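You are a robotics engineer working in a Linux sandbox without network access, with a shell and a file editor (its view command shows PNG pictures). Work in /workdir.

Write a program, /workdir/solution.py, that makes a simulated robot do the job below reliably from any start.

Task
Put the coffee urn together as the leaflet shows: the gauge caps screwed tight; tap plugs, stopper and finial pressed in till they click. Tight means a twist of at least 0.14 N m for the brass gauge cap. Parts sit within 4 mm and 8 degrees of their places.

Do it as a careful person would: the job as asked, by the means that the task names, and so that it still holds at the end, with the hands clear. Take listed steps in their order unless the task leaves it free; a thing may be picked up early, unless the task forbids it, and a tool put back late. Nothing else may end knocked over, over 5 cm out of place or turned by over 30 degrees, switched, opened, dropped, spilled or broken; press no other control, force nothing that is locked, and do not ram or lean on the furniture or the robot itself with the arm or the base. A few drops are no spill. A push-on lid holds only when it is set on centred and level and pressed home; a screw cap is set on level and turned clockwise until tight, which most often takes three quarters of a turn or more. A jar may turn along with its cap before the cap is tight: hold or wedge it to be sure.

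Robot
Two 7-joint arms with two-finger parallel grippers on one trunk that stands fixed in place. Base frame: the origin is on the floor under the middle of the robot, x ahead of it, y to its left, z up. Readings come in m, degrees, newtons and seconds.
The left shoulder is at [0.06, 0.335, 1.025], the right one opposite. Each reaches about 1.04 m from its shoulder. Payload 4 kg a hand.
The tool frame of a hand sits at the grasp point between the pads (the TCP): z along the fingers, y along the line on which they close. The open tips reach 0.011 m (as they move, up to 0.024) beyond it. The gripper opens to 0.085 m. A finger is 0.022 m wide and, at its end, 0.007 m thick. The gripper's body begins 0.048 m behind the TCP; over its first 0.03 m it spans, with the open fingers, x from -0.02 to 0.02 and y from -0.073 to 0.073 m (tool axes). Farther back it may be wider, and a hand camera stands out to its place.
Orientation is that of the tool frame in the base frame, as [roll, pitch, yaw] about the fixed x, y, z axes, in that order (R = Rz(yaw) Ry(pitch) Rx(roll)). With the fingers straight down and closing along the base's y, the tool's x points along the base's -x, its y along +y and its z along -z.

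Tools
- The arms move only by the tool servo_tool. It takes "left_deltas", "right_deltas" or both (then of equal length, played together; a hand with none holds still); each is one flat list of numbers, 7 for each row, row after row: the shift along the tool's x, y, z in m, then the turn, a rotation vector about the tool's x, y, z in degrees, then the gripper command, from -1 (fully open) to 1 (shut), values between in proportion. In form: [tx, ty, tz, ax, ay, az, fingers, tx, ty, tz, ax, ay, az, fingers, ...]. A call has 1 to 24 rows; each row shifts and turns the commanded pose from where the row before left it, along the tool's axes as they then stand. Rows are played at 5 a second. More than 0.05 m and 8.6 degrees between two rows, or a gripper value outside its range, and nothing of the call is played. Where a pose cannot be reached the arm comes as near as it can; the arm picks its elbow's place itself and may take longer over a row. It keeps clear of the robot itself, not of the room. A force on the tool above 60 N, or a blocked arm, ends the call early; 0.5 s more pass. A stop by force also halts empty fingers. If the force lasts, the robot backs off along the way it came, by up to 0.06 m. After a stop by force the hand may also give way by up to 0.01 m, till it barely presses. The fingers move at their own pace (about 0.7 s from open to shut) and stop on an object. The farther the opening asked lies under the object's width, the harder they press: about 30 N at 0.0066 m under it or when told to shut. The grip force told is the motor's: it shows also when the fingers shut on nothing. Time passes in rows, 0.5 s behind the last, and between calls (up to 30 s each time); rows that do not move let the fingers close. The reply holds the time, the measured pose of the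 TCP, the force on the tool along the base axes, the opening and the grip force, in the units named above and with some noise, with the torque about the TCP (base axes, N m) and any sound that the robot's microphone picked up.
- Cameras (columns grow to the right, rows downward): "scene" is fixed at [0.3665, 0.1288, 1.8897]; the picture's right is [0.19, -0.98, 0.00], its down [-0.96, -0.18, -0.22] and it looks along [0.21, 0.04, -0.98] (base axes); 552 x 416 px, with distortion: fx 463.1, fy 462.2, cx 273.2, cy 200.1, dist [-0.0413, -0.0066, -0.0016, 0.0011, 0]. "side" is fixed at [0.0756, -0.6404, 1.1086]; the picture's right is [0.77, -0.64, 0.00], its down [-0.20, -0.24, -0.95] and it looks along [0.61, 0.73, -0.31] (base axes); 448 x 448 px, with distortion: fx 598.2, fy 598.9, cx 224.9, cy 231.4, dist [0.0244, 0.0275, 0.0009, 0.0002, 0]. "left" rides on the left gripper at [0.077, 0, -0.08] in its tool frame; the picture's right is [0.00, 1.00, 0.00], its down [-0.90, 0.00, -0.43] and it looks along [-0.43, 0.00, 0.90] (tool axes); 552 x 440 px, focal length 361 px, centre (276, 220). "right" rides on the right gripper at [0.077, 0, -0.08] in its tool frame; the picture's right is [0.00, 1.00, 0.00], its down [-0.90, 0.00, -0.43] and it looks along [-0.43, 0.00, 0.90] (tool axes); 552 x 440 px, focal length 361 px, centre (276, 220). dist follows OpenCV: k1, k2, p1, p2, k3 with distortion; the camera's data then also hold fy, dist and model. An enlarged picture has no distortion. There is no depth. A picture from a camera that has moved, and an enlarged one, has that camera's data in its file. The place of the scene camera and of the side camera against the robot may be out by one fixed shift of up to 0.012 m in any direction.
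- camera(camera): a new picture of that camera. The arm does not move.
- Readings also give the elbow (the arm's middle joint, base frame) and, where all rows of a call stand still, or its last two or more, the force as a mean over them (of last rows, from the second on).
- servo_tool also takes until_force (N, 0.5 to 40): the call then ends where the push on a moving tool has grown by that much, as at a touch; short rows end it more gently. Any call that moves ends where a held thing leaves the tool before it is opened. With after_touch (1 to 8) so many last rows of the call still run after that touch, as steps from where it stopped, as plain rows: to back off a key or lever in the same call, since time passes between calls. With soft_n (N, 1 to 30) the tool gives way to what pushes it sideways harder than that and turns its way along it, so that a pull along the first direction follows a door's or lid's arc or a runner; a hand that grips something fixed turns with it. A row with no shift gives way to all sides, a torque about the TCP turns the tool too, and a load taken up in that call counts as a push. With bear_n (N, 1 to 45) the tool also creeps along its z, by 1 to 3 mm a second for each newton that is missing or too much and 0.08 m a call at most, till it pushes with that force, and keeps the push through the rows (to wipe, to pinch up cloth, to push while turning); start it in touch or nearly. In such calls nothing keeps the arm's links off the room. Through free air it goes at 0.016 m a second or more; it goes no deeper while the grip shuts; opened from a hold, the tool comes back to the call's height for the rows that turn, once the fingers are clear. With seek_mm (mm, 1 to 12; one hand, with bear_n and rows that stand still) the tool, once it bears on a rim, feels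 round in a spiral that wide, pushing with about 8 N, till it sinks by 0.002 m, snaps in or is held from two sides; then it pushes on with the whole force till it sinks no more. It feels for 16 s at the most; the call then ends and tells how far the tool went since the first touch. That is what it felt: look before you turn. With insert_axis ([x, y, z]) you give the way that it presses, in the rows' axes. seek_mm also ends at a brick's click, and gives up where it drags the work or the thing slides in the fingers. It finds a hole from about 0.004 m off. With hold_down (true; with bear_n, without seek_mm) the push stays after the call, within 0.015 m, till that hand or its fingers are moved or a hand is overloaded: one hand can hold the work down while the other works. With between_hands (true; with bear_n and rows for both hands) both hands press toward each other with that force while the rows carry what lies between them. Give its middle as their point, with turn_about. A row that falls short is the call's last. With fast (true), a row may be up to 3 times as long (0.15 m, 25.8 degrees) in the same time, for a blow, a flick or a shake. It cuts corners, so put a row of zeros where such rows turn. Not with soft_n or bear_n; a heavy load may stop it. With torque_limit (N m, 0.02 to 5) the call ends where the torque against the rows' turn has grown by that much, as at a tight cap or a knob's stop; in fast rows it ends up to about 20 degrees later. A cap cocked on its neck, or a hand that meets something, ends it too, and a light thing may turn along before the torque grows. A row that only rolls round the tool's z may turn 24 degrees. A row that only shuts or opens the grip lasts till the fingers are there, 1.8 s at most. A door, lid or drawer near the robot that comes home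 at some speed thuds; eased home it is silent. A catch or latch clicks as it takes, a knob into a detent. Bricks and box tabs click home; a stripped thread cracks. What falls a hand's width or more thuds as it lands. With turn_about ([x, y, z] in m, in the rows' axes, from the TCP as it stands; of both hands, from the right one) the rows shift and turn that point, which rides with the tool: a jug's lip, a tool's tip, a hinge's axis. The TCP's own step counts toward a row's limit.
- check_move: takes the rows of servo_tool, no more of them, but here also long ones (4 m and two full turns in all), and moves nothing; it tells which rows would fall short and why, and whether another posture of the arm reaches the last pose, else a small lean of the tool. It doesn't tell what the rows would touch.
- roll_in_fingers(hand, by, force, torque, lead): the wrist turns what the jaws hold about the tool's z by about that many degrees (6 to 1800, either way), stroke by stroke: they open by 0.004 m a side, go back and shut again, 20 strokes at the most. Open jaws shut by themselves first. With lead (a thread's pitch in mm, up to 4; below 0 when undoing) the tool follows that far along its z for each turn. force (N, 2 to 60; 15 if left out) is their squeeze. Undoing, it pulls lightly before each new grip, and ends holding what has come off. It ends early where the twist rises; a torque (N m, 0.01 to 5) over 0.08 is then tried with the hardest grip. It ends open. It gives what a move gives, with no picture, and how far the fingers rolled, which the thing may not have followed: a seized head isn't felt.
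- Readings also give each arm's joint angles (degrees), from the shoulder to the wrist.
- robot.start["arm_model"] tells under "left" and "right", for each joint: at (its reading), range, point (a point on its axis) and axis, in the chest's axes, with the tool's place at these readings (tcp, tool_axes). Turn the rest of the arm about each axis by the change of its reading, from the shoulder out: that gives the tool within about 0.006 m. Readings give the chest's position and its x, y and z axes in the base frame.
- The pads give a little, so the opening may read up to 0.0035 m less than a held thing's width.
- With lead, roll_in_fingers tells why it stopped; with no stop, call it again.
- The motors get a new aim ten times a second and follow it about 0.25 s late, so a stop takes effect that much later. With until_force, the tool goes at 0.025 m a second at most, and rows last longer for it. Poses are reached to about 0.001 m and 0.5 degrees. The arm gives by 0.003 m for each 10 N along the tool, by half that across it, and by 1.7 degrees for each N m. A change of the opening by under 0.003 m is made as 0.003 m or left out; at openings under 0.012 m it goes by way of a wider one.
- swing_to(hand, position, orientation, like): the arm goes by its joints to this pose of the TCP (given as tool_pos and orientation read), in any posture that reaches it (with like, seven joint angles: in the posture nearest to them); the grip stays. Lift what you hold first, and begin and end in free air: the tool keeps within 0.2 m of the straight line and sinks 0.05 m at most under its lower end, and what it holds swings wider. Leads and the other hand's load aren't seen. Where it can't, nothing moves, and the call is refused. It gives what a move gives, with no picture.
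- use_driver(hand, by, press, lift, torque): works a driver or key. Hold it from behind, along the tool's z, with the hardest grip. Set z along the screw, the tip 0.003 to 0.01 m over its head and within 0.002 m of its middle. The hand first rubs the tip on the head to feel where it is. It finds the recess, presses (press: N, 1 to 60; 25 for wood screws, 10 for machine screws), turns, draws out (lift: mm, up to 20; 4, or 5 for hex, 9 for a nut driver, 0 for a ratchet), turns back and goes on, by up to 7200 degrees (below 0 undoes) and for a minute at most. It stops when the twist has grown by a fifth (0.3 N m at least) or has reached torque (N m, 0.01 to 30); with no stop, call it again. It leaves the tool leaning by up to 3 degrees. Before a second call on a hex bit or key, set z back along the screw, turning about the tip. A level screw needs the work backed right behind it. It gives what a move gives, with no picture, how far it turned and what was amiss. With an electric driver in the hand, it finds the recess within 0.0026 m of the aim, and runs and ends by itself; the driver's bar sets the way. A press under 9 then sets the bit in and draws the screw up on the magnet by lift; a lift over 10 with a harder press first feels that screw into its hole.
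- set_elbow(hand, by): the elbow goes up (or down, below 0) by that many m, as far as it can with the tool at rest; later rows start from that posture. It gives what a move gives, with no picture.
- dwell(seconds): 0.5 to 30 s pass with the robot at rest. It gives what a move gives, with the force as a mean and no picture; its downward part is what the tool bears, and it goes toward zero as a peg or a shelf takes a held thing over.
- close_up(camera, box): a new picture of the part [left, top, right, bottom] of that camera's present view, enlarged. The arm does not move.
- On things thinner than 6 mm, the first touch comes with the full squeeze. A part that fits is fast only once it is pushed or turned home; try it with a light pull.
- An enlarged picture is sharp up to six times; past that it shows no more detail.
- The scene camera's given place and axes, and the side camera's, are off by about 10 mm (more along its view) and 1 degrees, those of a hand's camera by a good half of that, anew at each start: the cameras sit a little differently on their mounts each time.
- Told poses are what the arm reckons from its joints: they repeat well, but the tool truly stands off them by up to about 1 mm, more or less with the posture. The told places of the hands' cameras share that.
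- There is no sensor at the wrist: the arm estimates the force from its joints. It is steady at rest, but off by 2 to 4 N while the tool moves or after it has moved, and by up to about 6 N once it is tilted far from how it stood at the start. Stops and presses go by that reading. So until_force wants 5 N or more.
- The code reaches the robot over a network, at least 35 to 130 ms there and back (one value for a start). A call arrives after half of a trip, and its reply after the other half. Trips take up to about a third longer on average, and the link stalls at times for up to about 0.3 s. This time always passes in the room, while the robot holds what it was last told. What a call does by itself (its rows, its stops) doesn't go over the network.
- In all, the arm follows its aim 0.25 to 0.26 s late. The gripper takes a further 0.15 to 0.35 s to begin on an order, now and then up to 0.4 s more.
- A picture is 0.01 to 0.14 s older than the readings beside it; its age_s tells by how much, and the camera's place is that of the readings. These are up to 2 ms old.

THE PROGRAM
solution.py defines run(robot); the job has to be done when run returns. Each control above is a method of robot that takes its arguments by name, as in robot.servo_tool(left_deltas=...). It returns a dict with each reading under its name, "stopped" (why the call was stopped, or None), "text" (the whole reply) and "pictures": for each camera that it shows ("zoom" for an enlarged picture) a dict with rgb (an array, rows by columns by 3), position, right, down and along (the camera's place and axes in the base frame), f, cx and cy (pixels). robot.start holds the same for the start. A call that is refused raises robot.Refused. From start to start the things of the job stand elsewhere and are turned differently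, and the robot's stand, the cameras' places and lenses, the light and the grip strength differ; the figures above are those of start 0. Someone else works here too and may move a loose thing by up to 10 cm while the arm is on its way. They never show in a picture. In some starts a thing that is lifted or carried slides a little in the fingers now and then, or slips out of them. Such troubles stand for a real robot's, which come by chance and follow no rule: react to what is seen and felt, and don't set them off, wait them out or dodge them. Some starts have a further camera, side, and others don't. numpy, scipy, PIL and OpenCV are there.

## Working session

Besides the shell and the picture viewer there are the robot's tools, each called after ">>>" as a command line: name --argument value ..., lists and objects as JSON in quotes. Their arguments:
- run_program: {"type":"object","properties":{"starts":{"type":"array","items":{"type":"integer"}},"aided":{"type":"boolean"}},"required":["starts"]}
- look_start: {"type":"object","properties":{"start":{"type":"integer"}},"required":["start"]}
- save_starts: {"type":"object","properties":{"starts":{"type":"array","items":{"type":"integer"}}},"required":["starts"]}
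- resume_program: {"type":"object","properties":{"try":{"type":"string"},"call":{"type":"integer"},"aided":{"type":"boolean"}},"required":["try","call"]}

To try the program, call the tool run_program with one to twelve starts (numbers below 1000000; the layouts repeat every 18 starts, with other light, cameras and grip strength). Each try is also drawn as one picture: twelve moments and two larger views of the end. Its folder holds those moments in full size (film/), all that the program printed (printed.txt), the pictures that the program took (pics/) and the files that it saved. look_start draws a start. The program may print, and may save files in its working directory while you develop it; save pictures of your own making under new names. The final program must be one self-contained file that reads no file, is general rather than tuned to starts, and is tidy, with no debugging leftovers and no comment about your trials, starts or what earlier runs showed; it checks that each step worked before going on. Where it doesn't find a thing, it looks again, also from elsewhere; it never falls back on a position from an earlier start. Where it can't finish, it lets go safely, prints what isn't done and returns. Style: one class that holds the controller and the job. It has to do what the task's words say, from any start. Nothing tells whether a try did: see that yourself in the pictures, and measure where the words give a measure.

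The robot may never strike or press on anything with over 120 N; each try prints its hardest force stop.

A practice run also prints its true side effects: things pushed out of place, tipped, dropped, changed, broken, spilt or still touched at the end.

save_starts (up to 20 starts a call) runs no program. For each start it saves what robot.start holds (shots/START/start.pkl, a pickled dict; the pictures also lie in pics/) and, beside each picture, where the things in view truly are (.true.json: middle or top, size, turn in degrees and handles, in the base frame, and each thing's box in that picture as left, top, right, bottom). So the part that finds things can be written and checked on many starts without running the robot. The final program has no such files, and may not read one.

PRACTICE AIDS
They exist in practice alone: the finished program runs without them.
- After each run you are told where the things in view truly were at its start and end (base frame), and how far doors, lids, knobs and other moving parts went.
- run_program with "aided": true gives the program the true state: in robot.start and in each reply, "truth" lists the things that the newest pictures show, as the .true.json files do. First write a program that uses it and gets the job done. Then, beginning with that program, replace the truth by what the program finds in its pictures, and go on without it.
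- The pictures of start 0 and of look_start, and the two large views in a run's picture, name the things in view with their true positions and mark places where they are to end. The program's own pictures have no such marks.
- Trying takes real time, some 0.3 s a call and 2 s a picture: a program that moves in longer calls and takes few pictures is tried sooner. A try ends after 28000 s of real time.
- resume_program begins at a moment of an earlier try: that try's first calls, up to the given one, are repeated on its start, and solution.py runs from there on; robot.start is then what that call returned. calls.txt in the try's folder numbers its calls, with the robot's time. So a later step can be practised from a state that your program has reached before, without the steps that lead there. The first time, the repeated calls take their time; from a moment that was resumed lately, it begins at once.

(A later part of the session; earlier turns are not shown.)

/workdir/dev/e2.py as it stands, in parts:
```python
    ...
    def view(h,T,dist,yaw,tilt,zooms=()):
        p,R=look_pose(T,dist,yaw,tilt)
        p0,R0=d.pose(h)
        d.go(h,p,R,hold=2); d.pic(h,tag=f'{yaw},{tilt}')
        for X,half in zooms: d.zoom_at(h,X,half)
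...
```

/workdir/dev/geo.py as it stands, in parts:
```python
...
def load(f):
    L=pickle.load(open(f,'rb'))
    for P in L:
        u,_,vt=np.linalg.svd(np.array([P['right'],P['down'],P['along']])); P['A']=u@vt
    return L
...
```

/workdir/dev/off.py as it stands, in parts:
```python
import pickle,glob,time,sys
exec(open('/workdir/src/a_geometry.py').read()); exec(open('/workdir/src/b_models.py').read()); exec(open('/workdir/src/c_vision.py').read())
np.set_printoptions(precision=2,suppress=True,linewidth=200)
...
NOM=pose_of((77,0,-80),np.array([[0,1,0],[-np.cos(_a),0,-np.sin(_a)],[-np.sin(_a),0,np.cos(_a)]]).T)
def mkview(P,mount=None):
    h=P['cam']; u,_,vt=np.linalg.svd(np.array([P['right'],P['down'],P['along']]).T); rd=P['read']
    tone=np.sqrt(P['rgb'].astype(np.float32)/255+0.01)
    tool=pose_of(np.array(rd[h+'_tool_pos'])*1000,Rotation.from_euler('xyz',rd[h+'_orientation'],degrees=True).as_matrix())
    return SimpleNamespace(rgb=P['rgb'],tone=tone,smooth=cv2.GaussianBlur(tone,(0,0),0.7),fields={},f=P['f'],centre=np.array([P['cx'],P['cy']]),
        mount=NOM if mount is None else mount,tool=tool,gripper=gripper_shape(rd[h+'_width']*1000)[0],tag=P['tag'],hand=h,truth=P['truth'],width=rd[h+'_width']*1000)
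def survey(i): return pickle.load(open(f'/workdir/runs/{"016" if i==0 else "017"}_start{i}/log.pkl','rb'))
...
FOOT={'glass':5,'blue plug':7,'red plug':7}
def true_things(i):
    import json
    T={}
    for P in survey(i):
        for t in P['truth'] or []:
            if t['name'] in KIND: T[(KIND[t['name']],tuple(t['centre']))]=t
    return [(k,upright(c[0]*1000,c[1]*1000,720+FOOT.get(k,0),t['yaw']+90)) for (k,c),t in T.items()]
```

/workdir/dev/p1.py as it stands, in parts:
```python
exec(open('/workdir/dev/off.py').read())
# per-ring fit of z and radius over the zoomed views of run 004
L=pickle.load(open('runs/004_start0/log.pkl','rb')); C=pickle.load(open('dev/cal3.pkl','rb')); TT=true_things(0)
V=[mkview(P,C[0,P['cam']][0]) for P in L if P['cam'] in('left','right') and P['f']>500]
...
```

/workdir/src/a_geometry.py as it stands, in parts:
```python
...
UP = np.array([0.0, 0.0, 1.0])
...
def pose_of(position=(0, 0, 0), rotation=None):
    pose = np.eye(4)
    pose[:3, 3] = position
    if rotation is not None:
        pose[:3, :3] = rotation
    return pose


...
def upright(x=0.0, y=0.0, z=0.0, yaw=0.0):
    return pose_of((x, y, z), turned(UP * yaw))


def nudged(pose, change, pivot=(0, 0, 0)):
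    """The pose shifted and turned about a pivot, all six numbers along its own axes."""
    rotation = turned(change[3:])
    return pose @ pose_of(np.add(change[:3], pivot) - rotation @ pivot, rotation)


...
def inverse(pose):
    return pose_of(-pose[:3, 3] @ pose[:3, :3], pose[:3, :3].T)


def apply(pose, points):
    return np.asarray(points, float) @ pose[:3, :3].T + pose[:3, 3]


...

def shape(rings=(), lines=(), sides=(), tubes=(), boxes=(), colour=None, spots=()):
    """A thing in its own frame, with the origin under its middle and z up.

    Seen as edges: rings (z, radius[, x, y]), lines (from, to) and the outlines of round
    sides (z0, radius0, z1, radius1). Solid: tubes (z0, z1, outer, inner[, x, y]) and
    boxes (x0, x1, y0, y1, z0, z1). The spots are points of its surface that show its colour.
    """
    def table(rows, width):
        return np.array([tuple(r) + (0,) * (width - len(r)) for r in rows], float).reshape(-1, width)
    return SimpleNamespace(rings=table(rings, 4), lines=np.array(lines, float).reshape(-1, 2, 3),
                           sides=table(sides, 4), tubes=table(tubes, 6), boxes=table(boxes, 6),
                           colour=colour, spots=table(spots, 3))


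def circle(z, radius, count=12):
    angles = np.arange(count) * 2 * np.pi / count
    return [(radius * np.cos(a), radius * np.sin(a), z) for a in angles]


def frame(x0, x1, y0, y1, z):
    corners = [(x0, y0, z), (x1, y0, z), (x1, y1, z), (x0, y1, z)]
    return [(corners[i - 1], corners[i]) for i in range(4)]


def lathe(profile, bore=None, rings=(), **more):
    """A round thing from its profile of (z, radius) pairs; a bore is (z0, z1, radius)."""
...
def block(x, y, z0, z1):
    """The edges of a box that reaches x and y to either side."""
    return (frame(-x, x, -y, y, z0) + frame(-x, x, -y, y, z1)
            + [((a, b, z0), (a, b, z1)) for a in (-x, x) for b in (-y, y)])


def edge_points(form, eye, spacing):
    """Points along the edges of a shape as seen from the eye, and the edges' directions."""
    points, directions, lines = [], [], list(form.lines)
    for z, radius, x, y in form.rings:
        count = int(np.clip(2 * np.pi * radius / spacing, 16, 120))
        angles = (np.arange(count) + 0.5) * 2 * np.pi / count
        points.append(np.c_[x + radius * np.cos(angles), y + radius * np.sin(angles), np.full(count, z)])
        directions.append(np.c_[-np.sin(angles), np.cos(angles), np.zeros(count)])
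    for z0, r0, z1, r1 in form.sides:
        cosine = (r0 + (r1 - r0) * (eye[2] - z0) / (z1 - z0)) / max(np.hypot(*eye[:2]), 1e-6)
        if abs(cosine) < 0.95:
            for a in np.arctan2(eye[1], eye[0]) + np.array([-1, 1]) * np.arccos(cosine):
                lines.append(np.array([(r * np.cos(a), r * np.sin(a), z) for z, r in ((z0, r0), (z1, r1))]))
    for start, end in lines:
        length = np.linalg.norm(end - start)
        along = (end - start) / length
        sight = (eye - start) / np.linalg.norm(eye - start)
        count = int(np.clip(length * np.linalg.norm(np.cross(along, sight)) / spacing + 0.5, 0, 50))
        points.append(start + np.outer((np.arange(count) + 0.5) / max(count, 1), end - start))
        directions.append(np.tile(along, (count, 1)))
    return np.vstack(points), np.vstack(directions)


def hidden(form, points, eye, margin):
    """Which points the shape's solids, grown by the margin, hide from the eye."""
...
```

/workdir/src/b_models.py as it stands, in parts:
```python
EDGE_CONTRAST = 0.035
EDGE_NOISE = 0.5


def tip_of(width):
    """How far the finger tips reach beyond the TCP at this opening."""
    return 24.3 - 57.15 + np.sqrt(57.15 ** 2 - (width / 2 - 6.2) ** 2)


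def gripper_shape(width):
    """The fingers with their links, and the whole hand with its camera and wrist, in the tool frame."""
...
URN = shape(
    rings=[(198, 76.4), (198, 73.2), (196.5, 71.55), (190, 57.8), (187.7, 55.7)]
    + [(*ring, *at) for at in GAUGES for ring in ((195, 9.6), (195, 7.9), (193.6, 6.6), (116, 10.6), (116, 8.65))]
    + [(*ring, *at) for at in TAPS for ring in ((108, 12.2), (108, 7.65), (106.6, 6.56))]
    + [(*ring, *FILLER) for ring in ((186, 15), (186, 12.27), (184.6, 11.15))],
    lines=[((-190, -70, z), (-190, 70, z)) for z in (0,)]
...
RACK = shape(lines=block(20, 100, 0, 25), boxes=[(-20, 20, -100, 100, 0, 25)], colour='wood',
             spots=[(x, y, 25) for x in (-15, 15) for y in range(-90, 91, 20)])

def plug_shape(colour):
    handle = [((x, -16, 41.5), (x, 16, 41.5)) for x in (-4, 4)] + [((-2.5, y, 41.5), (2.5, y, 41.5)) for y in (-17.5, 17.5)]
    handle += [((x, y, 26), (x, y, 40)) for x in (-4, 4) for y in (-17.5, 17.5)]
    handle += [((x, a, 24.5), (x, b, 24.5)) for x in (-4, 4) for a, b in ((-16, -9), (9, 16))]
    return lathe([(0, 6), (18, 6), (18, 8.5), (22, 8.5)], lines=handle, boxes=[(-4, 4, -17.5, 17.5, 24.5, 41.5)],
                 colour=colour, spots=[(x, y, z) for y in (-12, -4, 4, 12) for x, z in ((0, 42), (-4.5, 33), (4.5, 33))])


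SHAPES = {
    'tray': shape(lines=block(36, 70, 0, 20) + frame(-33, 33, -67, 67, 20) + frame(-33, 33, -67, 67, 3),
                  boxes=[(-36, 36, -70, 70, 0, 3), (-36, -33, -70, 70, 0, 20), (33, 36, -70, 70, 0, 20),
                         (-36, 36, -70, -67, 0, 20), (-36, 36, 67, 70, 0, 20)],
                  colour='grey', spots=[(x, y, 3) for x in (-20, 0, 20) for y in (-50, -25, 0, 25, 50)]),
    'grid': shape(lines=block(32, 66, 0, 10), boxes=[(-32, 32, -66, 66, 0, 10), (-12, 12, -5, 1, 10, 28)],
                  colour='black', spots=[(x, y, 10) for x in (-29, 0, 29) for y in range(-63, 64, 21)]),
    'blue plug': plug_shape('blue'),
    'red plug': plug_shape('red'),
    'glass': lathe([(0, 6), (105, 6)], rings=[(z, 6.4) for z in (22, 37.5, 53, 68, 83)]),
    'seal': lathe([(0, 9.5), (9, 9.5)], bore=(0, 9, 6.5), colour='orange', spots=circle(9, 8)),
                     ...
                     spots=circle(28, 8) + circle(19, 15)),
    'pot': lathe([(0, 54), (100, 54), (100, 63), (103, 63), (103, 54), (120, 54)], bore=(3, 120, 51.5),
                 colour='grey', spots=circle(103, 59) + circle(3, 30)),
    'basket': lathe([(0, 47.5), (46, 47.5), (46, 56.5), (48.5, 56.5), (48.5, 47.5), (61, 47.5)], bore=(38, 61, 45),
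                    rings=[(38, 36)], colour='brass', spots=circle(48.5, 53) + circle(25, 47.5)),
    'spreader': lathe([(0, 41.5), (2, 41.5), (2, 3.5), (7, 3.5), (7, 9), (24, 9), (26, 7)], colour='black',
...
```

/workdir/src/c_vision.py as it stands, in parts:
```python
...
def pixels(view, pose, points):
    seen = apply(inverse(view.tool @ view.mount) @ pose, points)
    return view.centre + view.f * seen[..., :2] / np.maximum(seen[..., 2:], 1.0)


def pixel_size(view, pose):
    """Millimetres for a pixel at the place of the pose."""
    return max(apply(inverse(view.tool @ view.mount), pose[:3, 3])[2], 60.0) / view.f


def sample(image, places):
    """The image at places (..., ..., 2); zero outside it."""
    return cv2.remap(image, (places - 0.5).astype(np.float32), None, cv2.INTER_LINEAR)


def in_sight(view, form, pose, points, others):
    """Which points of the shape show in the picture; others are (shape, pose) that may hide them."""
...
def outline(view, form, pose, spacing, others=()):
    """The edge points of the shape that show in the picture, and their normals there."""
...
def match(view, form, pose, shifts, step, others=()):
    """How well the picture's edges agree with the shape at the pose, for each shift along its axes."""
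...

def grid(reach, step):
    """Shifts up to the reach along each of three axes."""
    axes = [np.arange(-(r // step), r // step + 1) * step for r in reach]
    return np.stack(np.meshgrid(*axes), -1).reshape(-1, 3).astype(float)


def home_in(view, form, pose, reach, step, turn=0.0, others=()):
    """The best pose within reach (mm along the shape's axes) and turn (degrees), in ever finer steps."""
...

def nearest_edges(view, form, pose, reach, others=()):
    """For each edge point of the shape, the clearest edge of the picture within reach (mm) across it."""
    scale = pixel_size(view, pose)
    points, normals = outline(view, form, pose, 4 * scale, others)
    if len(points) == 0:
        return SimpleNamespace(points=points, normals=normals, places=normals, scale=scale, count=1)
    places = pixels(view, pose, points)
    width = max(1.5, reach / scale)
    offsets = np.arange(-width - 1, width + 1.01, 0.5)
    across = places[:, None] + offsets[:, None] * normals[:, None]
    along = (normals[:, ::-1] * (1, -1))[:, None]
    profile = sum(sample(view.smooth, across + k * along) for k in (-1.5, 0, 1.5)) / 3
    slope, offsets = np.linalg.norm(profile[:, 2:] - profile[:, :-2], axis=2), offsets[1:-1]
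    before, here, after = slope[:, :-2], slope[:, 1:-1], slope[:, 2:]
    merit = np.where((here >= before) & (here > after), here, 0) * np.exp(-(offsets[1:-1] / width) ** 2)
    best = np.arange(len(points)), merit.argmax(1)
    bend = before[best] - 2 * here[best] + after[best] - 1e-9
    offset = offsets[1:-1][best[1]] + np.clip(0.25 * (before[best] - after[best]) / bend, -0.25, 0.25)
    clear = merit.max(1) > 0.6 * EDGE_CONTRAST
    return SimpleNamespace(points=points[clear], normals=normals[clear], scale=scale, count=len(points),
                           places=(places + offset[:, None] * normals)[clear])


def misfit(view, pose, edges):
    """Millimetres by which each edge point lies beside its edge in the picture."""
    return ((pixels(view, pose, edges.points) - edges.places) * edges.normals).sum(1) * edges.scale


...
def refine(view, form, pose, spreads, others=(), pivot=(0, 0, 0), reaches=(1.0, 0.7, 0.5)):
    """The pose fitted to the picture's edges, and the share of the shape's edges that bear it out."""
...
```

View /workdir/v/a.png

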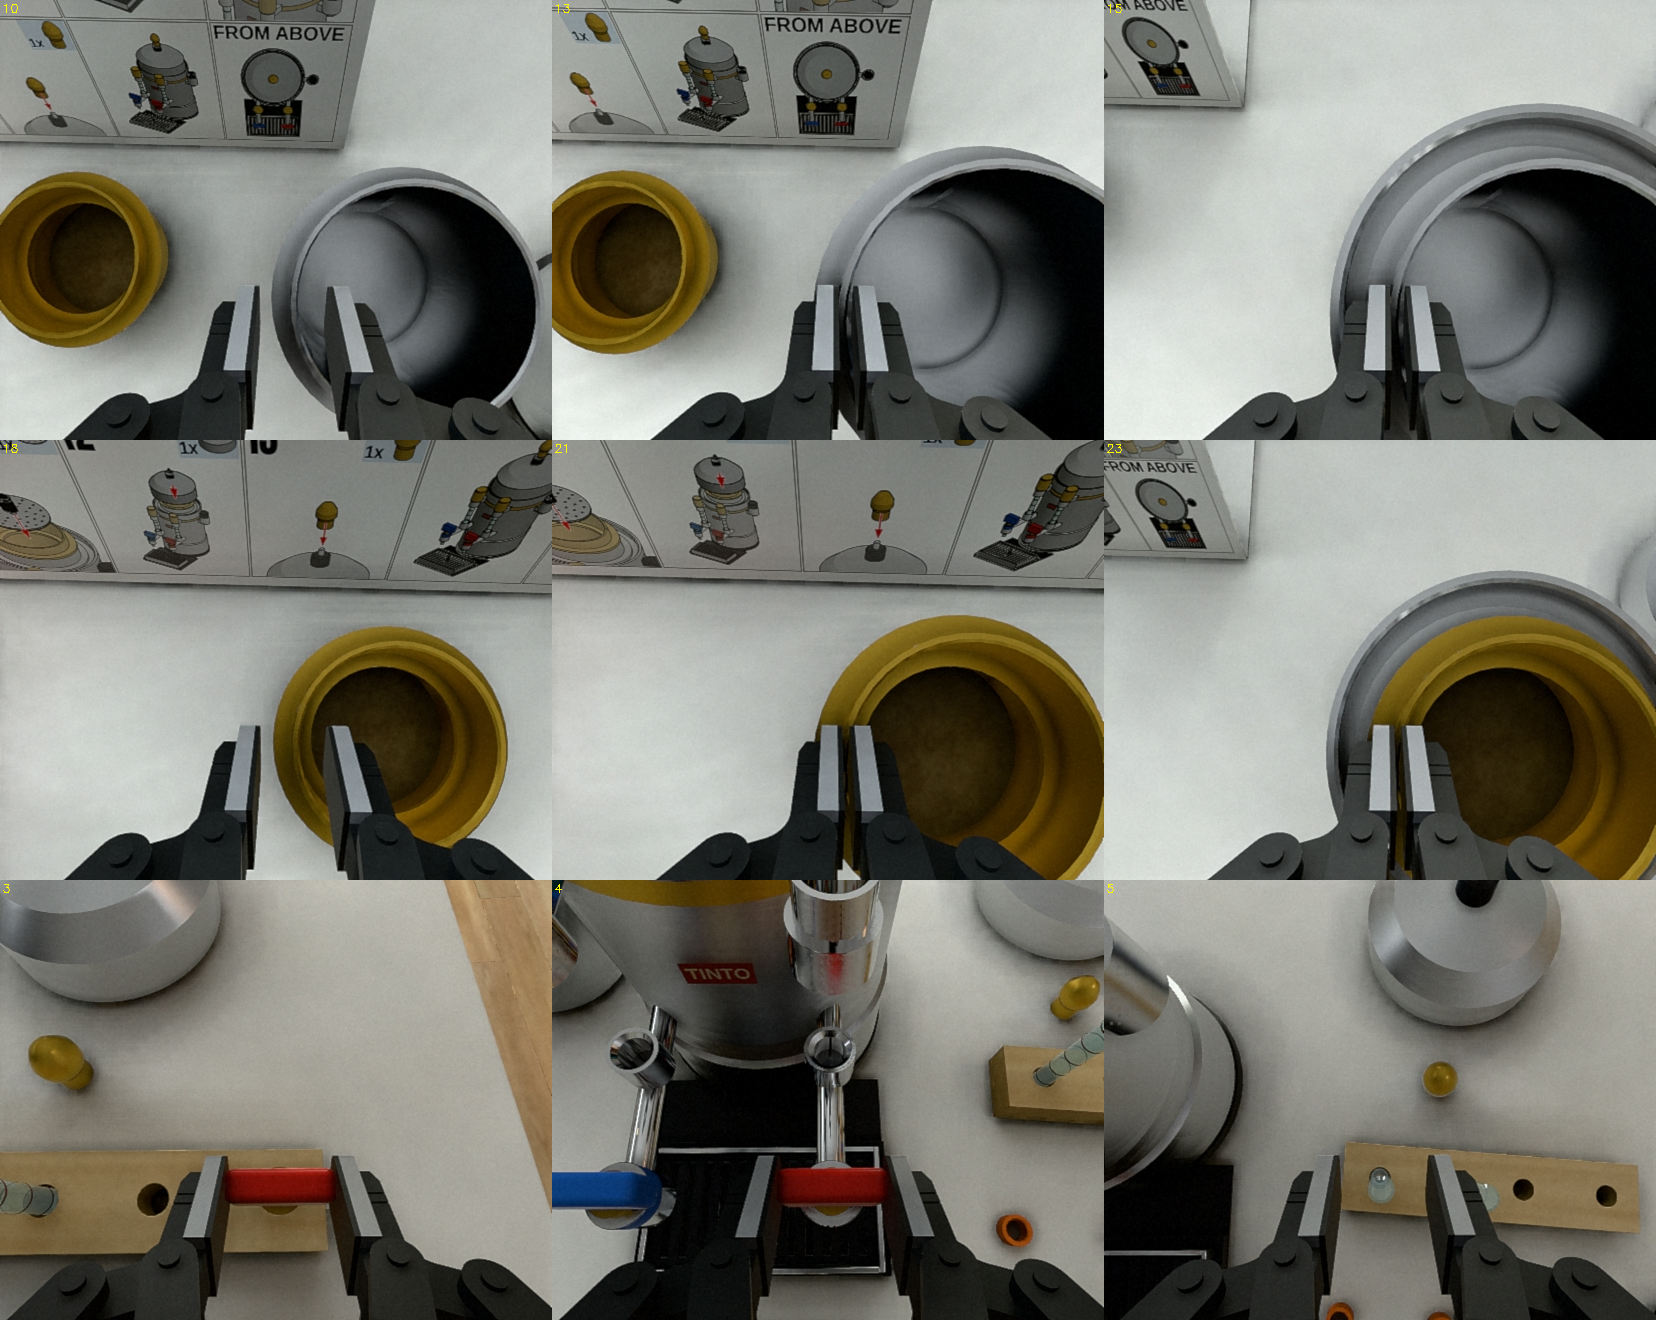

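```bash
cd /workdir && python3 - <<'E'
s=open('src/b_models.py').read()
s=s.replace("(0, 54), (100, 54), (100, 63), (103, 63), (103, 54), (120, 54)], bore=(3, 120, 51.5)","(0, 54), (100, 54), (100, 63), (103, 63), (103, 54), (120, 54)], bore=(3, 120, 51)")
s=s.replace("""[(0, 47.5), (46, 47.5), (46, 56.5), (48.5, 56.5), (48.5, 47.5), (61, 47.5)], bore=(38, 61, 45),
                    rings=[(38, 36)]""","""[(0, 47), (45, 47), (45, 56), (48, 56), (48, 47), (61, 47)], bore=(0, 61, 44),
                    rings=[(38, 36)]""")
open('src/b_models.py','w').write(s)
E
cat > dev/p2.py <<'E'
exec(open('/workdir/dev/off.py').read())
C=pickle.load(open('dev/cal3.pkl','rb'))
kinds=sys.argv[1:]
obs={k:[] for k in kinds}
def use(i,P):
    v=mkview(P,C[i,P['cam']][0]); TT=TR[i]
    for kind,pose in TT:
        if kind not in kinds: continue
        form=SHAPES[kind]
        oth=[(SHAPES[k],p) for k,p in TT if p is not pose]+[(URN,upright(717,110,720))]
        if len(outline(v,form,pose,2,oth)[0])<0.7*len(edge_points(form,(0,0,1000),2)[0])*0.4: continue
        p,s=home_in(v,form,pose,(3,3,0),1,others=oth)
        p,q=refine(v,form,p,[2,2,.3,0,0,0],oth)
        if q>.3: obs[kind].append((q,v,p,oth))
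TR={i:true_things(i) for i in range(13)}
for P in pickle.load(open('runs/004_start0/log.pkl','rb')):
    if P['cam'] in('left','right') and P['f']>500: use(0,P)
L=pickle.load(open('runs/015_start0/log.pkl','rb'))
for k in(10,18): use(0,L[k])
for i in range(0,13,2):
    for P in survey(i):
        if P['tag']=='0z': use(i,P)
for kind in kinds:
    form=SHAPES[kind]; O=obs[kind]; print(kind,len(O),np.round(np.percentile([o[0] for o in O],[10,50,90]),2))
    for z,r,_,_ in form.rings:
        A=[];b=[];tot=0
        for q,v,p,oth in O:
            f0=shape(rings=[(z,r)],tubes=form.tubes,boxes=form.boxes)
            e=nearest_edges(v,f0,p,1.0,oth); tot+=e.count
            if len(e.points)<4: continue
            m=misfit(v,p,e); J=[]
            for d in(lambda X:X+(0,0,.01),lambda X:X*(1+.01/r,1+.01/r,1)):
                J.append((misfit(v,p,SimpleNamespace(**{**vars(e),'points':d(e.points)}))-m)/.01)
            A.append(np.array(J).T); b.append(m)
        if not A: print(f'   ({z},{r}) unseen'); continue
        A=np.vstack(A); b=np.concatenate(b)
        x=least_squares(lambda x:np.r_[A@x+b,x*.5],[0,0],loss='cauchy',f_scale=.25).x
        print(f'   ({z},{r})->({z+x[0]:.1f},{r+x[1]:.2f}) n={tot} in={(abs(A@x+b)<.3).sum()/tot:.2f}')
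E
python3 dev/p2.py pot basket lid spreader cap stopper seal glass
```

```text
pot 13 [0.51 0.65 0.71]
   (0.0,54.0)->(-0.2,53.72) n=522 in=0.34
   (100.0,54.0) unseen
   (100.0,63.0)->(101.8,62.98) n=714 in=0.55
   (103.0,63.0)->(102.8,62.99) n=1259 in=0.69
   (103.0,54.0)->(102.9,53.83) n=615 in=0.40
   (120.0,54.0)->(119.9,54.02) n=1379 in=0.78
   (3.0,51.0)->(3.4,51.05) n=577 in=0.42
   (120.0,51.0)->(119.0,50.74) n=1338 in=0.49
basket 14 [0.5  0.56 0.64]
   (0.0,47.0)->(-0.2,46.61) n=266 in=0.41
   (45.0,47.0) unseen
   (45.0,56.0)->(44.9,55.82) n=726 in=0.54
   (48.0,56.0)->(47.9,55.83) n=1373 in=0.72
   (48.0,47.0)->(48.0,46.97) n=584 in=0.53
   (61.0,47.0)->(61.0,47.01) n=1383 in=0.74
   (0.0,44.0)->(1.5,44.12) n=708 in=0.18
   (61.0,44.0)->(60.0,44.10) n=1346 in=0.40
   (38.0,36.0)->(37.8,36.64) n=1081 in=0.60
lid 17 [0.58 0.62 0.77]
   (0.0,70.0)->(0.7,69.93) n=572 in=0.74
   (35.0,70.0)->(35.7,70.04) n=1211 in=0.56
   (52.0,52.0)->(52.0,52.04) n=1377 in=0.62
   (62.0,12.3)->(62.0,12.29) n=307 in=0.91
   (78.0,12.3)->(77.9,12.34) n=419 in=0.63
   (80.0,10.5)->(80.0,10.46) n=341 in=0.61
   (80.0,4.0)->(80.1,4.05) n=132 in=0.69
   (91.0,4.0)->(89.6,4.21) n=177 in=0.41
spreader 12 [0.55 0.68 0.83]
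   (0.0,41.5)->(0.4,41.61) n=796 in=0.57
   (2.0,41.5)->(2.0,41.56) n=1174 in=0.69
   (2.0,3.5)->(1.5,3.24) n=23 in=0.39
   (7.0,3.5) unseen
   (7.0,9.0)->(7.2,8.95) n=251 in=0.81
   (24.0,9.0)->(23.1,8.90) n=432 in=0.78
   (26.0,7.0)->(25.2,6.99) n=347 in=0.56
cap 27 [0.48 0.63 0.73]
   (0.0,13.9)->(-0.0,13.77) n=804 in=0.77
   (26.0,13.9)->(26.3,13.67) n=1496 in=0.79
   (28.0,12.2)->(27.9,12.31) n=1463 in=0.66
stopper 11 [0.62 0.73 0.93]
   (0.0,10.5)->(0.0,10.21) n=120 in=0.64
   (12.0,10.5) unseen
   (12.0,15.0)->(11.9,14.92) n=324 in=0.80
   (25.0,15.0)->(24.9,14.93) n=605 in=0.73
   (28.0,12.0)->(28.0,12.00) n=540 in=0.75
seal 22 [0.56 0.75 0.86]
   (0.0,9.5)->(-0.0,9.32) n=491 in=0.86
   (9.0,9.5)->(8.8,9.32) n=836 in=0.81
   (0.0,6.5)->(-0.0,6.75) n=228 in=0.56
   (9.0,6.5)->(8.2,6.44) n=596 in=0.83
glass 32 [0.44 0.55 0.66]
   (0.0,6.0)->(0.1,5.96) n=369 in=0.09
   (105.0,6.0)->(104.7,5.98) n=650 in=0.36
   (22.0,6.4)->(22.0,6.39) n=516 in=0.56
   (37.5,6.4)->(37.8,6.32) n=539 in=0.55
   (53.0,6.4)->(53.0,6.37) n=564 in=0.68
   (68.0,6.4)->(68.0,6.39) n=548 in=0.67
   (83.0,6.4)->(82.9,6.37) n=461 in=0.61
```

```bash
cd /workdir && python3 - <<'E'
s=open('src/b_models.py').read()
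a=s.index('def plug_shape'); b=s.index('SHAPES =')
s=s[:a]+'''def plug_shape(colour, x=4.5, y=17.5, low=24.5, high=41.5):
    handle = [((a, -16, high), (a, 16, high)) for a in (-x, x)] + [((1.5 - x, b, high), (x - 1.5, b, high)) for b in (-y, y)]
    handle += [((a, b, low + 1.5), (a, b, high - 1.5)) for a in (-x, x) for b in (-y, y)]
    handle += [((a, b, low), (a, b + 7, low)) for a in (-x, x) for b in (-16, 9)]
    return lathe([(0, 6), (18, 6), (18, 8.5), (23, 8.5)], lines=handle, boxes=[(-x, x, -y, y, low, high)], colour=colour,
                 spots=[(a, b, z) for b in (-12, -4, 4, 12) for a, z in ((0, 42), (-5, 33), (5, 33))])


'''+s[b:]
a=s.index("    'seal'")
s=s[:a]+'''    'seal': lathe([(0, 9.35), (9, 9.35)], bore=(0, 8.3, 6.5), colour='orange', spots=circle(9, 8)),
    'cap': lathe([(0, 13.75), (26.3, 13.7), (28, 12.3)], colour='brass', spots=circle(28, 8) + circle(14, 14)),
    'stopper': lathe([(0, 10.2), (12, 10.4), (12, 15), (25, 15), (28, 12)], colour='black',
                     spots=circle(28, 8) + circle(19, 15)),
    'pot': lathe([(0, 54), (100, 54), (100, 63), (103, 63), (103, 54), (120, 54)], bore=(3, 118.6, 50.5),
                 colour='grey', spots=circle(103, 59) + circle(3, 30)),
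    'basket': lathe([(0, 46.8), (45, 47), (45, 55.85), (48, 55.85), (48, 47), (61, 47)], bore=(38, 59.8, 43.9),
                    rings=[(38, 36.7)], colour='brass', spots=circle(48, 53) + circle(25, 47)),
    'spreader': lathe([(0, 41.55), (2, 41.55), (2, 3.3), (7, 3.3), (7, 9), (23, 9), (25.5, 7)], colour='black',
                      spots=circle(25.5, 4, 6) + circle(16, 9, 6)),
    'lid': lathe([(0.5, 70), (35.8, 70), (52, 52), (62, 12.3), (78, 12.3), (80, 10.5), (80, 4), (90, 4)],
                 colour='black', spots=circle(80, 8, 6) + circle(70, 12.3, 6)),
    'finial': shape(rings=[(0, 9.5), (13, 9.5)], sides=[(0, 9.5, 13, 9.5)], balls=[(21.5, 12.45)],
                    tubes=[(0, 16, 9.5, 0), (16, 27, 11, 0), (19.5, 23.5, 12.3, 0), (27, 37, 5, 0)], colour='brass',
                    spots=circle(30, 9.5) + circle(7, 9.5)),
}
'''
open('src/b_models.py','w').write(s)
s=open('src/a_geometry.py').read()
s=s.replace("def shape(rings=(), lines=(), sides=(), tubes","def shape(rings=(), lines=(), sides=(), balls=(), tubes")
s=s.replace("""lines (from, to) and the outlines of round
    sides (z0, radius0, z1, radius1). Solid: tubes (z0, z1, outer, inner[, x, y]) and
    boxes (x0, x1, y0, y1, z0, z1). The spots are points of its surface that show its colour.""","""lines (from, to) and the outlines of round sides
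    (z0, radius0, z1, radius1) and of balls (z, radius). Solid: tubes (z0, z1, outer, inner[, x, y])
    and boxes (x0, x1, y0, y1, z0, z1). The spots are points of its surface that show its colour.""")
s=s.replace("sides=table(sides, 4), tubes","sides=table(sides, 4), balls=balls, tubes")
s=s.replace("""    for z0, r0, z1, r1 in form.sides:
        cosine""","""    for z, radius in form.balls:
        sight = eye - UP * z
        axes = np.linalg.svd(sight[None])[2][1:]
        spokes = np.array(circle(0, 1, int(np.clip(2 * np.pi * radius / spacing, 16, 120))))[:, :2] @ axes
        near = radius ** 2 / (sight @ sight)
        points.append(UP * z + near * sight + radius * np.sqrt(max(1 - near, 0)) * spokes)
        directions.append(np.cross(spokes, sight / np.linalg.norm(sight)))
    for z0, r0, z1, r1 in form.sides:
        cosine""")
open('src/a_geometry.py','w').write(s)
E
cat > dev/p3.py <<'E'
exec(open('/workdir/dev/off.py').read())
C=pickle.load(open('dev/cal3.pkl','rb')); TT=true_things(0)
V=[mkview(P,C[0,P['cam']][0]) for P in pickle.load(open('runs/004_start0/log.pkl','rb')) if P['cam']=='right' and P['f']>500]
O=[]
rack=upright(643,-150,720,-5)
for kind,pose in TT:
    if 'plug' not in kind: continue
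    for v in V:
        c=pixels(v,pose,np.array([0,0,30.]))
        if 100<c[0]<450 and 80<c[1]<360 and pixel_size(v,pose)<.35: O.append((v,home_in(v,SHAPES[kind],pose,(3,3,0),1,others=[(RACK,rack)])[0]))
par=dict(x=4.5,y=17.5,low=24.5,high=41.5)
def sc(par):
    f=plug_shape('red',**par); return np.mean([match(v,f,refine(v,f,p,[2,2,.3,0,0,2],[(RACK,rack)])[0],np.zeros((1,3)),pixel_size(v,p)*2,[(RACK,rack)]) for v,p in O])
for it in range(2):
    for k in par:
        r=[(sc({**par,k:par[k]+d}),par[k]+d) for d in(-1,-.5,-.25,0,.25,.5,1)]; par[k]=max(r)[1]
    print(len(O),par,max(r))
# colours
S={}
for i in range(13):
    T=true_things(i)
    for P in survey(i):
        if P['tag']!='0z': continue
        v=mkview(P,C[i,P['cam']][0])
        full=[Q for Q in survey(i) if Q['tag']=='0' and Q['cam']==P['cam']][0]['rgb'].reshape(-1,3).astype(float)
        lum=full.sum(1); sat=np.ptp(full,axis=1)/(lum/3+1); white=np.median(full[(sat<.2)&(lum>np.percentile(lum,40))],0)
        for kind,pose in T:
            f=SHAPES[kind]
            sp=f.spots if len(f.spots) else np.array(circle(95,3,6)+circle(75,3,6))
            oth=[(SHAPES[k],p) for k,p in T if p is not pose]+[(URN,upright(717,110,720))]
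            X=sp[in_sight(v,f,pose,sp,oth)] if len(f.spots) else sp[in_sight(v,shape(),pose,sp,oth)]
            if len(X)<3: continue
            c=np.median(sample(v.rgb.astype(np.float32),pixels(v,pose,X)[None])[0],0)
            c=(c+6)/(white+6); S.setdefault(kind,[]).append([np.log(c[0]/c[1]),np.log(c[1]/c[2]),np.log(c.max())])
    print(i,white,end='; ')
print()
for k,a in S.items(): print(k,len(a),*np.percentile(a,[3,50,97],axis=0).T)
E
python3 dev/p3.py
```

```text
8 {'x': 3.5, 'y': 17.75, 'low': 23.5, 'high': 41.75} (np.float64(0.5895343779045769), 41.75)
8 {'x': 3.5, 'y': 17.75, 'low': 23.0, 'high': 41.75} (np.float64(0.6013818209070719), 41.75)
0 [179. 178. 168.]; 1 [131. 131. 115.]; 2 [183. 170. 156.]; 3 [125. 126. 118.]; 4 [172. 165. 155.]; 5 [150. 140. 131.]; 6 [158. 161. 160.]; 7 [167. 166. 165.]; 8 [148. 140. 128.]; 9 [148. 145. 139.]; 10 [165. 164. 162.]; 11 [194. 180. 160.]; 12 [165. 154. 146.]; 
basket 18 [0.21 0.24 0.26] [1.26 1.65 1.8 ] [-0.59 -0.47 -0.36]
pot 14 [-0.04 -0.    0.03] [-0.05 -0.03 -0.  ] [-0.77 -0.55 -0.39]
spreader 13 [-0.22  0.12  0.33] [-0.34 -0.16  0.23] [-2.34 -2.05 -1.74]
tray 13 [-0.01  0.01  0.03] [-0.05 -0.02 -0.  ] [-0.53 -0.37 -0.24]
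grid 18 [-0.28  0.12  0.36] [-0.41 -0.06  0.3 ] [-2.53 -2.27 -1.87]
lid 13 [-0.2   0.03  0.33] [-0.33 -0.02  0.29] [-2.34 -2.04 -1.78]
finial 13 [0.17 0.21 0.24] [0.43 0.78 1.41] [-0.59 -0.39 -0.18]
glass 26 [-0.1  -0.07 -0.04] [0.02 0.05 0.08] [-0.41 -0.24 -0.01]
seal 26 [0.44 0.65 0.71] [0.7  1.17 1.41] [-0.51 -0.29 -0.03]
cap 31 [0.19 0.23 0.24] [0.67 1.42 1.66] [-0.6  -0.44 -0.24]
blue plug 14 [-1.34 -0.61 -0.2 ] [-0.73 -0.67 -0.51] [-0.37 -0.21 -0.04]
red plug 13 [1.07 1.49 1.9 ] [0.05 0.34 0.7 ] [-0.3  -0.14  0.06]
stopper 13 [-0.11  0.1   0.27] [-0.31 -0.05  0.32] [-2.13 -1.98 -1.79]
```

```bash
cd /workdir && python3 - <<'E'
s=open('src/b_models.py').read()
a=s.index('def plug_shape'); b=s.index("    'grid'")
s=s[:a]+'''def plug_shape(colour):
    handle = [((x, -16, 41.75), (x, 16, 41.75)) for x in (-3.6, 3.6)]
    handle += [((-2.5, y, 41.75), (2.5, y, 41.75)) for y in (-17.75, 17.75)]
    handle += [((x, y, 25), (x, y, 40)) for x in (-3.6, 3.6) for y in (-17.75, 17.75)]
    handle += [((x, y, 23.3), (x, y + 7, 23.3)) for x in (-3.6, 3.6) for y in (-16, 9)]
    return lathe([(0, 6), (18, 6), (18, 8.5), (22, 8.5)], lines=handle, boxes=[(-3.6, 3.6, -17.75, 17.75, 23.3, 41.75)],
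                 colour=colour, spots=[(x, y, z) for y in (-12, -4, 4, 12) for x, z in ((0, 42), (-4, 33), (4, 33))])


SHAPES = {
    'urn': URN,
    'rack': shape(lines=block(20, 100, 0, 25), boxes=[(-20, 20, -100, 100, 0, 25)], colour='wood',
                  spots=[(x, y, 25) for x in (-15, 15) for y in range(-90, 91, 20)]),
    'tray': shape(lines=block(70, 36, 0, 20) + frame(-67, 67, -33, 33, 20) + frame(-67, 67, -33, 33, 3),
                  boxes=[(-70, 70, -36, 36, 0, 3), (-70, 70, -36, -33, 0, 20), (-70, 70, 33, 36, 0, 20),
                         (-70, -67, -36, 36, 0, 20), (67, 70, -36, 36, 0, 20)],
                  colour='grey', spots=[(x, y, 3) for y in (-20, 0, 20) for x in (-50, -25, 0, 25, 50)]),
'''+s[b:]
a=s.index('RACK = '); b=s.index('def plug_shape')
s=s[:a]+'\n'+s[b:]
s=s.replace("rings=[(z, 6.4) for z in (22, 37.5, 53, 68, 83)])","rings=[(z, 6.4) for z in (22, 37.5, 53, 68, 83)],\n                   colour='green', spots=circle(105, 3, 6) + circle(95, 6, 6))")
s=s.replace("EDGE_NOISE = 0.5\n",'''EDGE_NOISE = 0.5

# Ranges of log(red / green), log(green / blue) and log(brightness), all against the table's white.
COLOURS = {
    'brass': ((0.08, 0.36), (0.35, 9), (-1.6, 9)), 'wood': ((0.08, 0.36), (0.2, 1.0), (-1.2, 9)),
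    'orange': ((0.36, 1.0), (0.5, 9), (-1.4, 9)), 'red': ((0.85, 9), (-0.5, 1.0), (-1.4, 9)),
    'blue': ((-9, -0.1), (-9, -0.3), (-1.4, 9)), 'black': ((-9, 9), (-9, 9), (-9, -1.2)),
    'grey': ((-0.12, 0.12), (-0.2, 0.12), (-3, 9)), 'green': ((-0.4, -0.025), (-0.1, 0.4), (-1.4, 9))}
''')
open('src/b_models.py','w').write(s)

s=open('src/c_vision.py').read()
a=s.index('def grid('); b=s.index('def nearest_edges')
s=s[:a]+'''def tint(view, form, pose, shifts, others=()):
    """The share of the shape's spots that show its colour, for each shift along its axes."""
    if form.colour is None:
        return np.ones(len(shifts))
    spots = form.spots[in_sight(view, form, pose, form.spots, others)]
    if len(spots) == 0:
        return np.zeros(len(shifts))
    if form.colour not in view.fields:
        logs = np.log((cv2.GaussianBlur(view.rgb.astype(np.float32), (0, 0), 0.7) + 6) / (view.white + 6))
        marks = np.dstack([logs[..., 0] - logs[..., 1], logs[..., 1] - logs[..., 2], logs.max(2)])
        low, high = np.array(COLOURS[form.colour]).T
        view.fields[form.colour] = ((marks > low) & (marks < high)).all(2).astype(np.float32)
    return sample(view.fields[form.colour], pixels(view, pose, spots + shifts[:, None])).mean(1)


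def grid(reach, step):
    """Shifts up to the reach along each of three axes."""
    axes = [np.arange(-(r // step), r // step + 1) * step for r in reach]
    return np.stack(np.meshgrid(*axes), -1).reshape(-1, 3).astype(float)


def scan(view, form, anchors, shifts, step, others=()):
    """The likeliest pose of the shape around each anchor (shifts along the base's axes), the best first."""
    found = []
    for anchor in anchors:
        own = shifts @ anchor[:3, :3]
        share = tint(view, form, anchor, own, others)
        own, share = own[share > 0.4], share[share > 0.4]
        if len(own):
            scores = match(view, form, anchor, own, step, others) * share
            found.append((scores.max(), anchor @ pose_of(own[scores.argmax()])))
    return sorted(found, key=lambda item: -item[0])


def home_in(view, form, pose, reach, step, turn=(0, 0, 0), others=(), pivot=(0, 0, 0)):
    """The best pose within a reach along the shape's axes and a turn either way, in ever finer steps."""
    reach, turn = np.array(reach, float), np.array(turn, float)
    size = np.linalg.norm(edge_points(form, UP * 1000, 50)[0] - pivot, axis=1).max()
    while True:
        shifts, turn_step = grid(reach, step), np.degrees(1.5 * step / size)
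        count = int(np.linalg.norm(turn) / turn_step + 0.5)
        trials = [nudged(pose, np.r_[0, 0, 0, turn * k / max(count, 1)], pivot) for k in range(-count, count + 1)]
        scores = np.array([match(view, form, trial, shifts, step, others)
                           * (1 + tint(view, form, trial, shifts, others)) for trial in trials])
        best, shift = np.unravel_index(scores.argmax(), scores.shape)
        pose = trials[best] @ pose_of(shifts[shift])
        if step < 1.5 * pixel_size(view, pose) or step < 0.7:
            return pose
        turn *= min(1, turn_step / (np.linalg.norm(turn) + 1e-9))
        reach, step = np.minimum(reach, 1.01 * step), step / 2


def likeness(view, form, pose, others=()):
    """From 0 to 1: how well the picture's edges and colours bear out the shape at this pose."""
    here = np.zeros((1, 3))
    edges = match(view, form, pose, here, max(1.5 * pixel_size(view, pose), 0.6), others)[0]
    return edges * min(1.0, 0.2 + tint(view, form, pose, here, others)[0])


def share_in_sight(view, form, pose, others=()):
    """The share of the shape's edges that neither the picture's border nor another thing hides."""
    eye = apply(inverse(pose), (view.tool @ view.mount)[:3, 3])
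    points = edge_points(form, eye, 4)[0]
    return in_sight(view, form, pose, points, others).sum() / max((~hidden(form, points, eye, -0.4)).sum(), 1)


'''+s[b:]
open('src/c_vision.py','w').write(s)
s=open('dev/off.py').read()
s=s.replace("t['yaw']+90))","t['yaw']+90*(k!='tray')))").replace("return SimpleNamespace(rgb=","return SimpleNamespace(white=white_of(P['rgb']) if white is None else white,rgb=").replace("def mkview(P,mount=None)","def white_of(rgb):\n    full=rgb.reshape(-1,3).astype(np.float32); lum=full.mean(1); return np.median(full[(np.ptp(full,axis=1)<.25*lum)&(lum>np.percentile(lum,40))],0)\ndef mkview(P,mount=None,white=None)")
open('dev/off.py','w').write(s)
E
cat > dev/d1.py <<'E'
exec(open('/workdir/dev/off.py').read())
C=pickle.load(open('dev/cal3.pkl','rb'))
R={}; T0=time.time()
for i in range(13):
    TT=true_things(i); L=survey(i)
    for h in('left','right'):
        v=mkview([P for P in L if P['cam']==h and P['tag']=='0'][0],C[i,h][0])
        oth=[(URN,C[i,h][1])]; rack=None
        for kind in(['lid','pot','basket','tray','grid','spreader'] if h=='left' else ['lid','rack','blue plug','red plug','glass','stopper','cap','finial','seal']):
            form=SHAPES[kind]; t=time.time(); big=kind in('lid','pot','basket','tray','grid','spreader','rack'); step=4 if big else 2.5
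            yaws=range(-90,90,6) if kind in('tray','grid','rack') else [0]
            if kind in FOOT:
                A=[rack@upright(0,y,FOOT[kind]) for y in range(-90,91,15)]; sh=grid((2,8,0),1.5)@rack[:3,:3].T; step=1.5; o2=[(SHAPES['rack'],rack)]
            else:
                A=[upright(x,y,720,a) for x in range(500,960,50) for y in (range(200,650,50) if h=='left' else range(-350,50,50)) for a in yaws]; sh=grid((26,26,0),step); o2=[]
            c=scan(v,form,A,sh,step,o2); out=[]
            for s,p in c[:10]:
                if any(np.linalg.norm(p[:2,3]-q[:2,3])<10 for _,q,_ in out): continue
                turn=4*(len(yaws)>1)
                p=home_in(v,form,p,(step,step,0),step/2,(0,0,turn),oth+o2); p,q=refine(v,form,p,[2,2,0,0,0,turn],oth+o2)
                out.append((likeness(v,form,p,oth+o2),p,q))
            out.sort(key=lambda o:-o[0])
            if kind=='rack': rack=out[0][1]
            good=lambda p:(kind=='rack' and np.linalg.norm(p[:2,3]-rack[:2,3])<20) or any(k==kind and np.linalg.norm(p[:2,3]-q[:2,3])<5 for k,q in TT)
            r=R.setdefault((h,kind),dict(ok=[],bad=[],t=[],n=0))
            r['ok']+=[o[0] for o in out if good(o[1])]; r['bad'].append(max([o[0] for o in out if not good(o[1])]+[0])); r['t'].append(time.time()-t)
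for k,r in R.items(): print(k,len(r['ok']),np.sort(r['ok'])[[0,1,len(r['ok'])//2,-1]] if r['ok'] else '','bad',np.sort(r['bad'])[[6,-2,-1]],'t %.2f'%np.mean(r['t']))
E
time python3 dev/d1.py
```

```text
('left', 'lid') 0  bad [0.25 0.27 0.3 ] t 0.38
('left', 'pot') 14 [0.39 0.54 0.57 0.63] bad [0.29 0.37 0.44] t 0.46
('left', 'basket') 15 [0.58 0.58 0.78 0.8 ] bad [0.36 0.42 0.43] t 0.14
('left', 'tray') 10 [0.39 0.44 0.54 0.65] bad [0.43 0.58 0.63] t 7.40
('left', 'grid') 13 [0.88 0.89 0.92 0.94] bad [0.59 0.72 0.72] t 1.83
('left', 'spreader') 13 [0.51 0.55 0.7  0.77] bad [0.46 0.48 0.48] t 0.20
('right', 'lid') 13 [0.44 0.46 0.5  0.62] bad [0.16 0.2  0.22] t 0.32
('right', 'rack') 20 [0.22 0.24 0.35 0.46] bad [0.24 0.31 0.32] t 1.60
('right', 'blue plug') 13 [0.54 0.55 0.59 0.62] bad [0.34 0.39 0.4 ] t 0.10
('right', 'red plug') 13 [0.47 0.5  0.55 0.59] bad [0.19 0.39 0.4 ] t 0.05
('right', 'glass') 26 [0.2  0.22 0.31 0.38] bad [0. 0. 0.] t 0.05
('right', 'stopper') 13 [0.51 0.53 0.74 0.76] bad [0.59 0.63 0.66] t 0.16
('right', 'cap') 27 [0.59 0.61 0.71 0.81] bad [0.45 0.51 0.53] t 0.16
('right', 'finial') 13 [0.52 0.54 0.7  0.77] bad [0.67 0.71 0.74] t 0.15
('right', 'seal') 25 [0.36 0.39 0.53 0.8 ] bad [0.   0.19 0.22] t 0.08
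real	2m51.516s
user	2m51.224s
sys	0m0.291s
```

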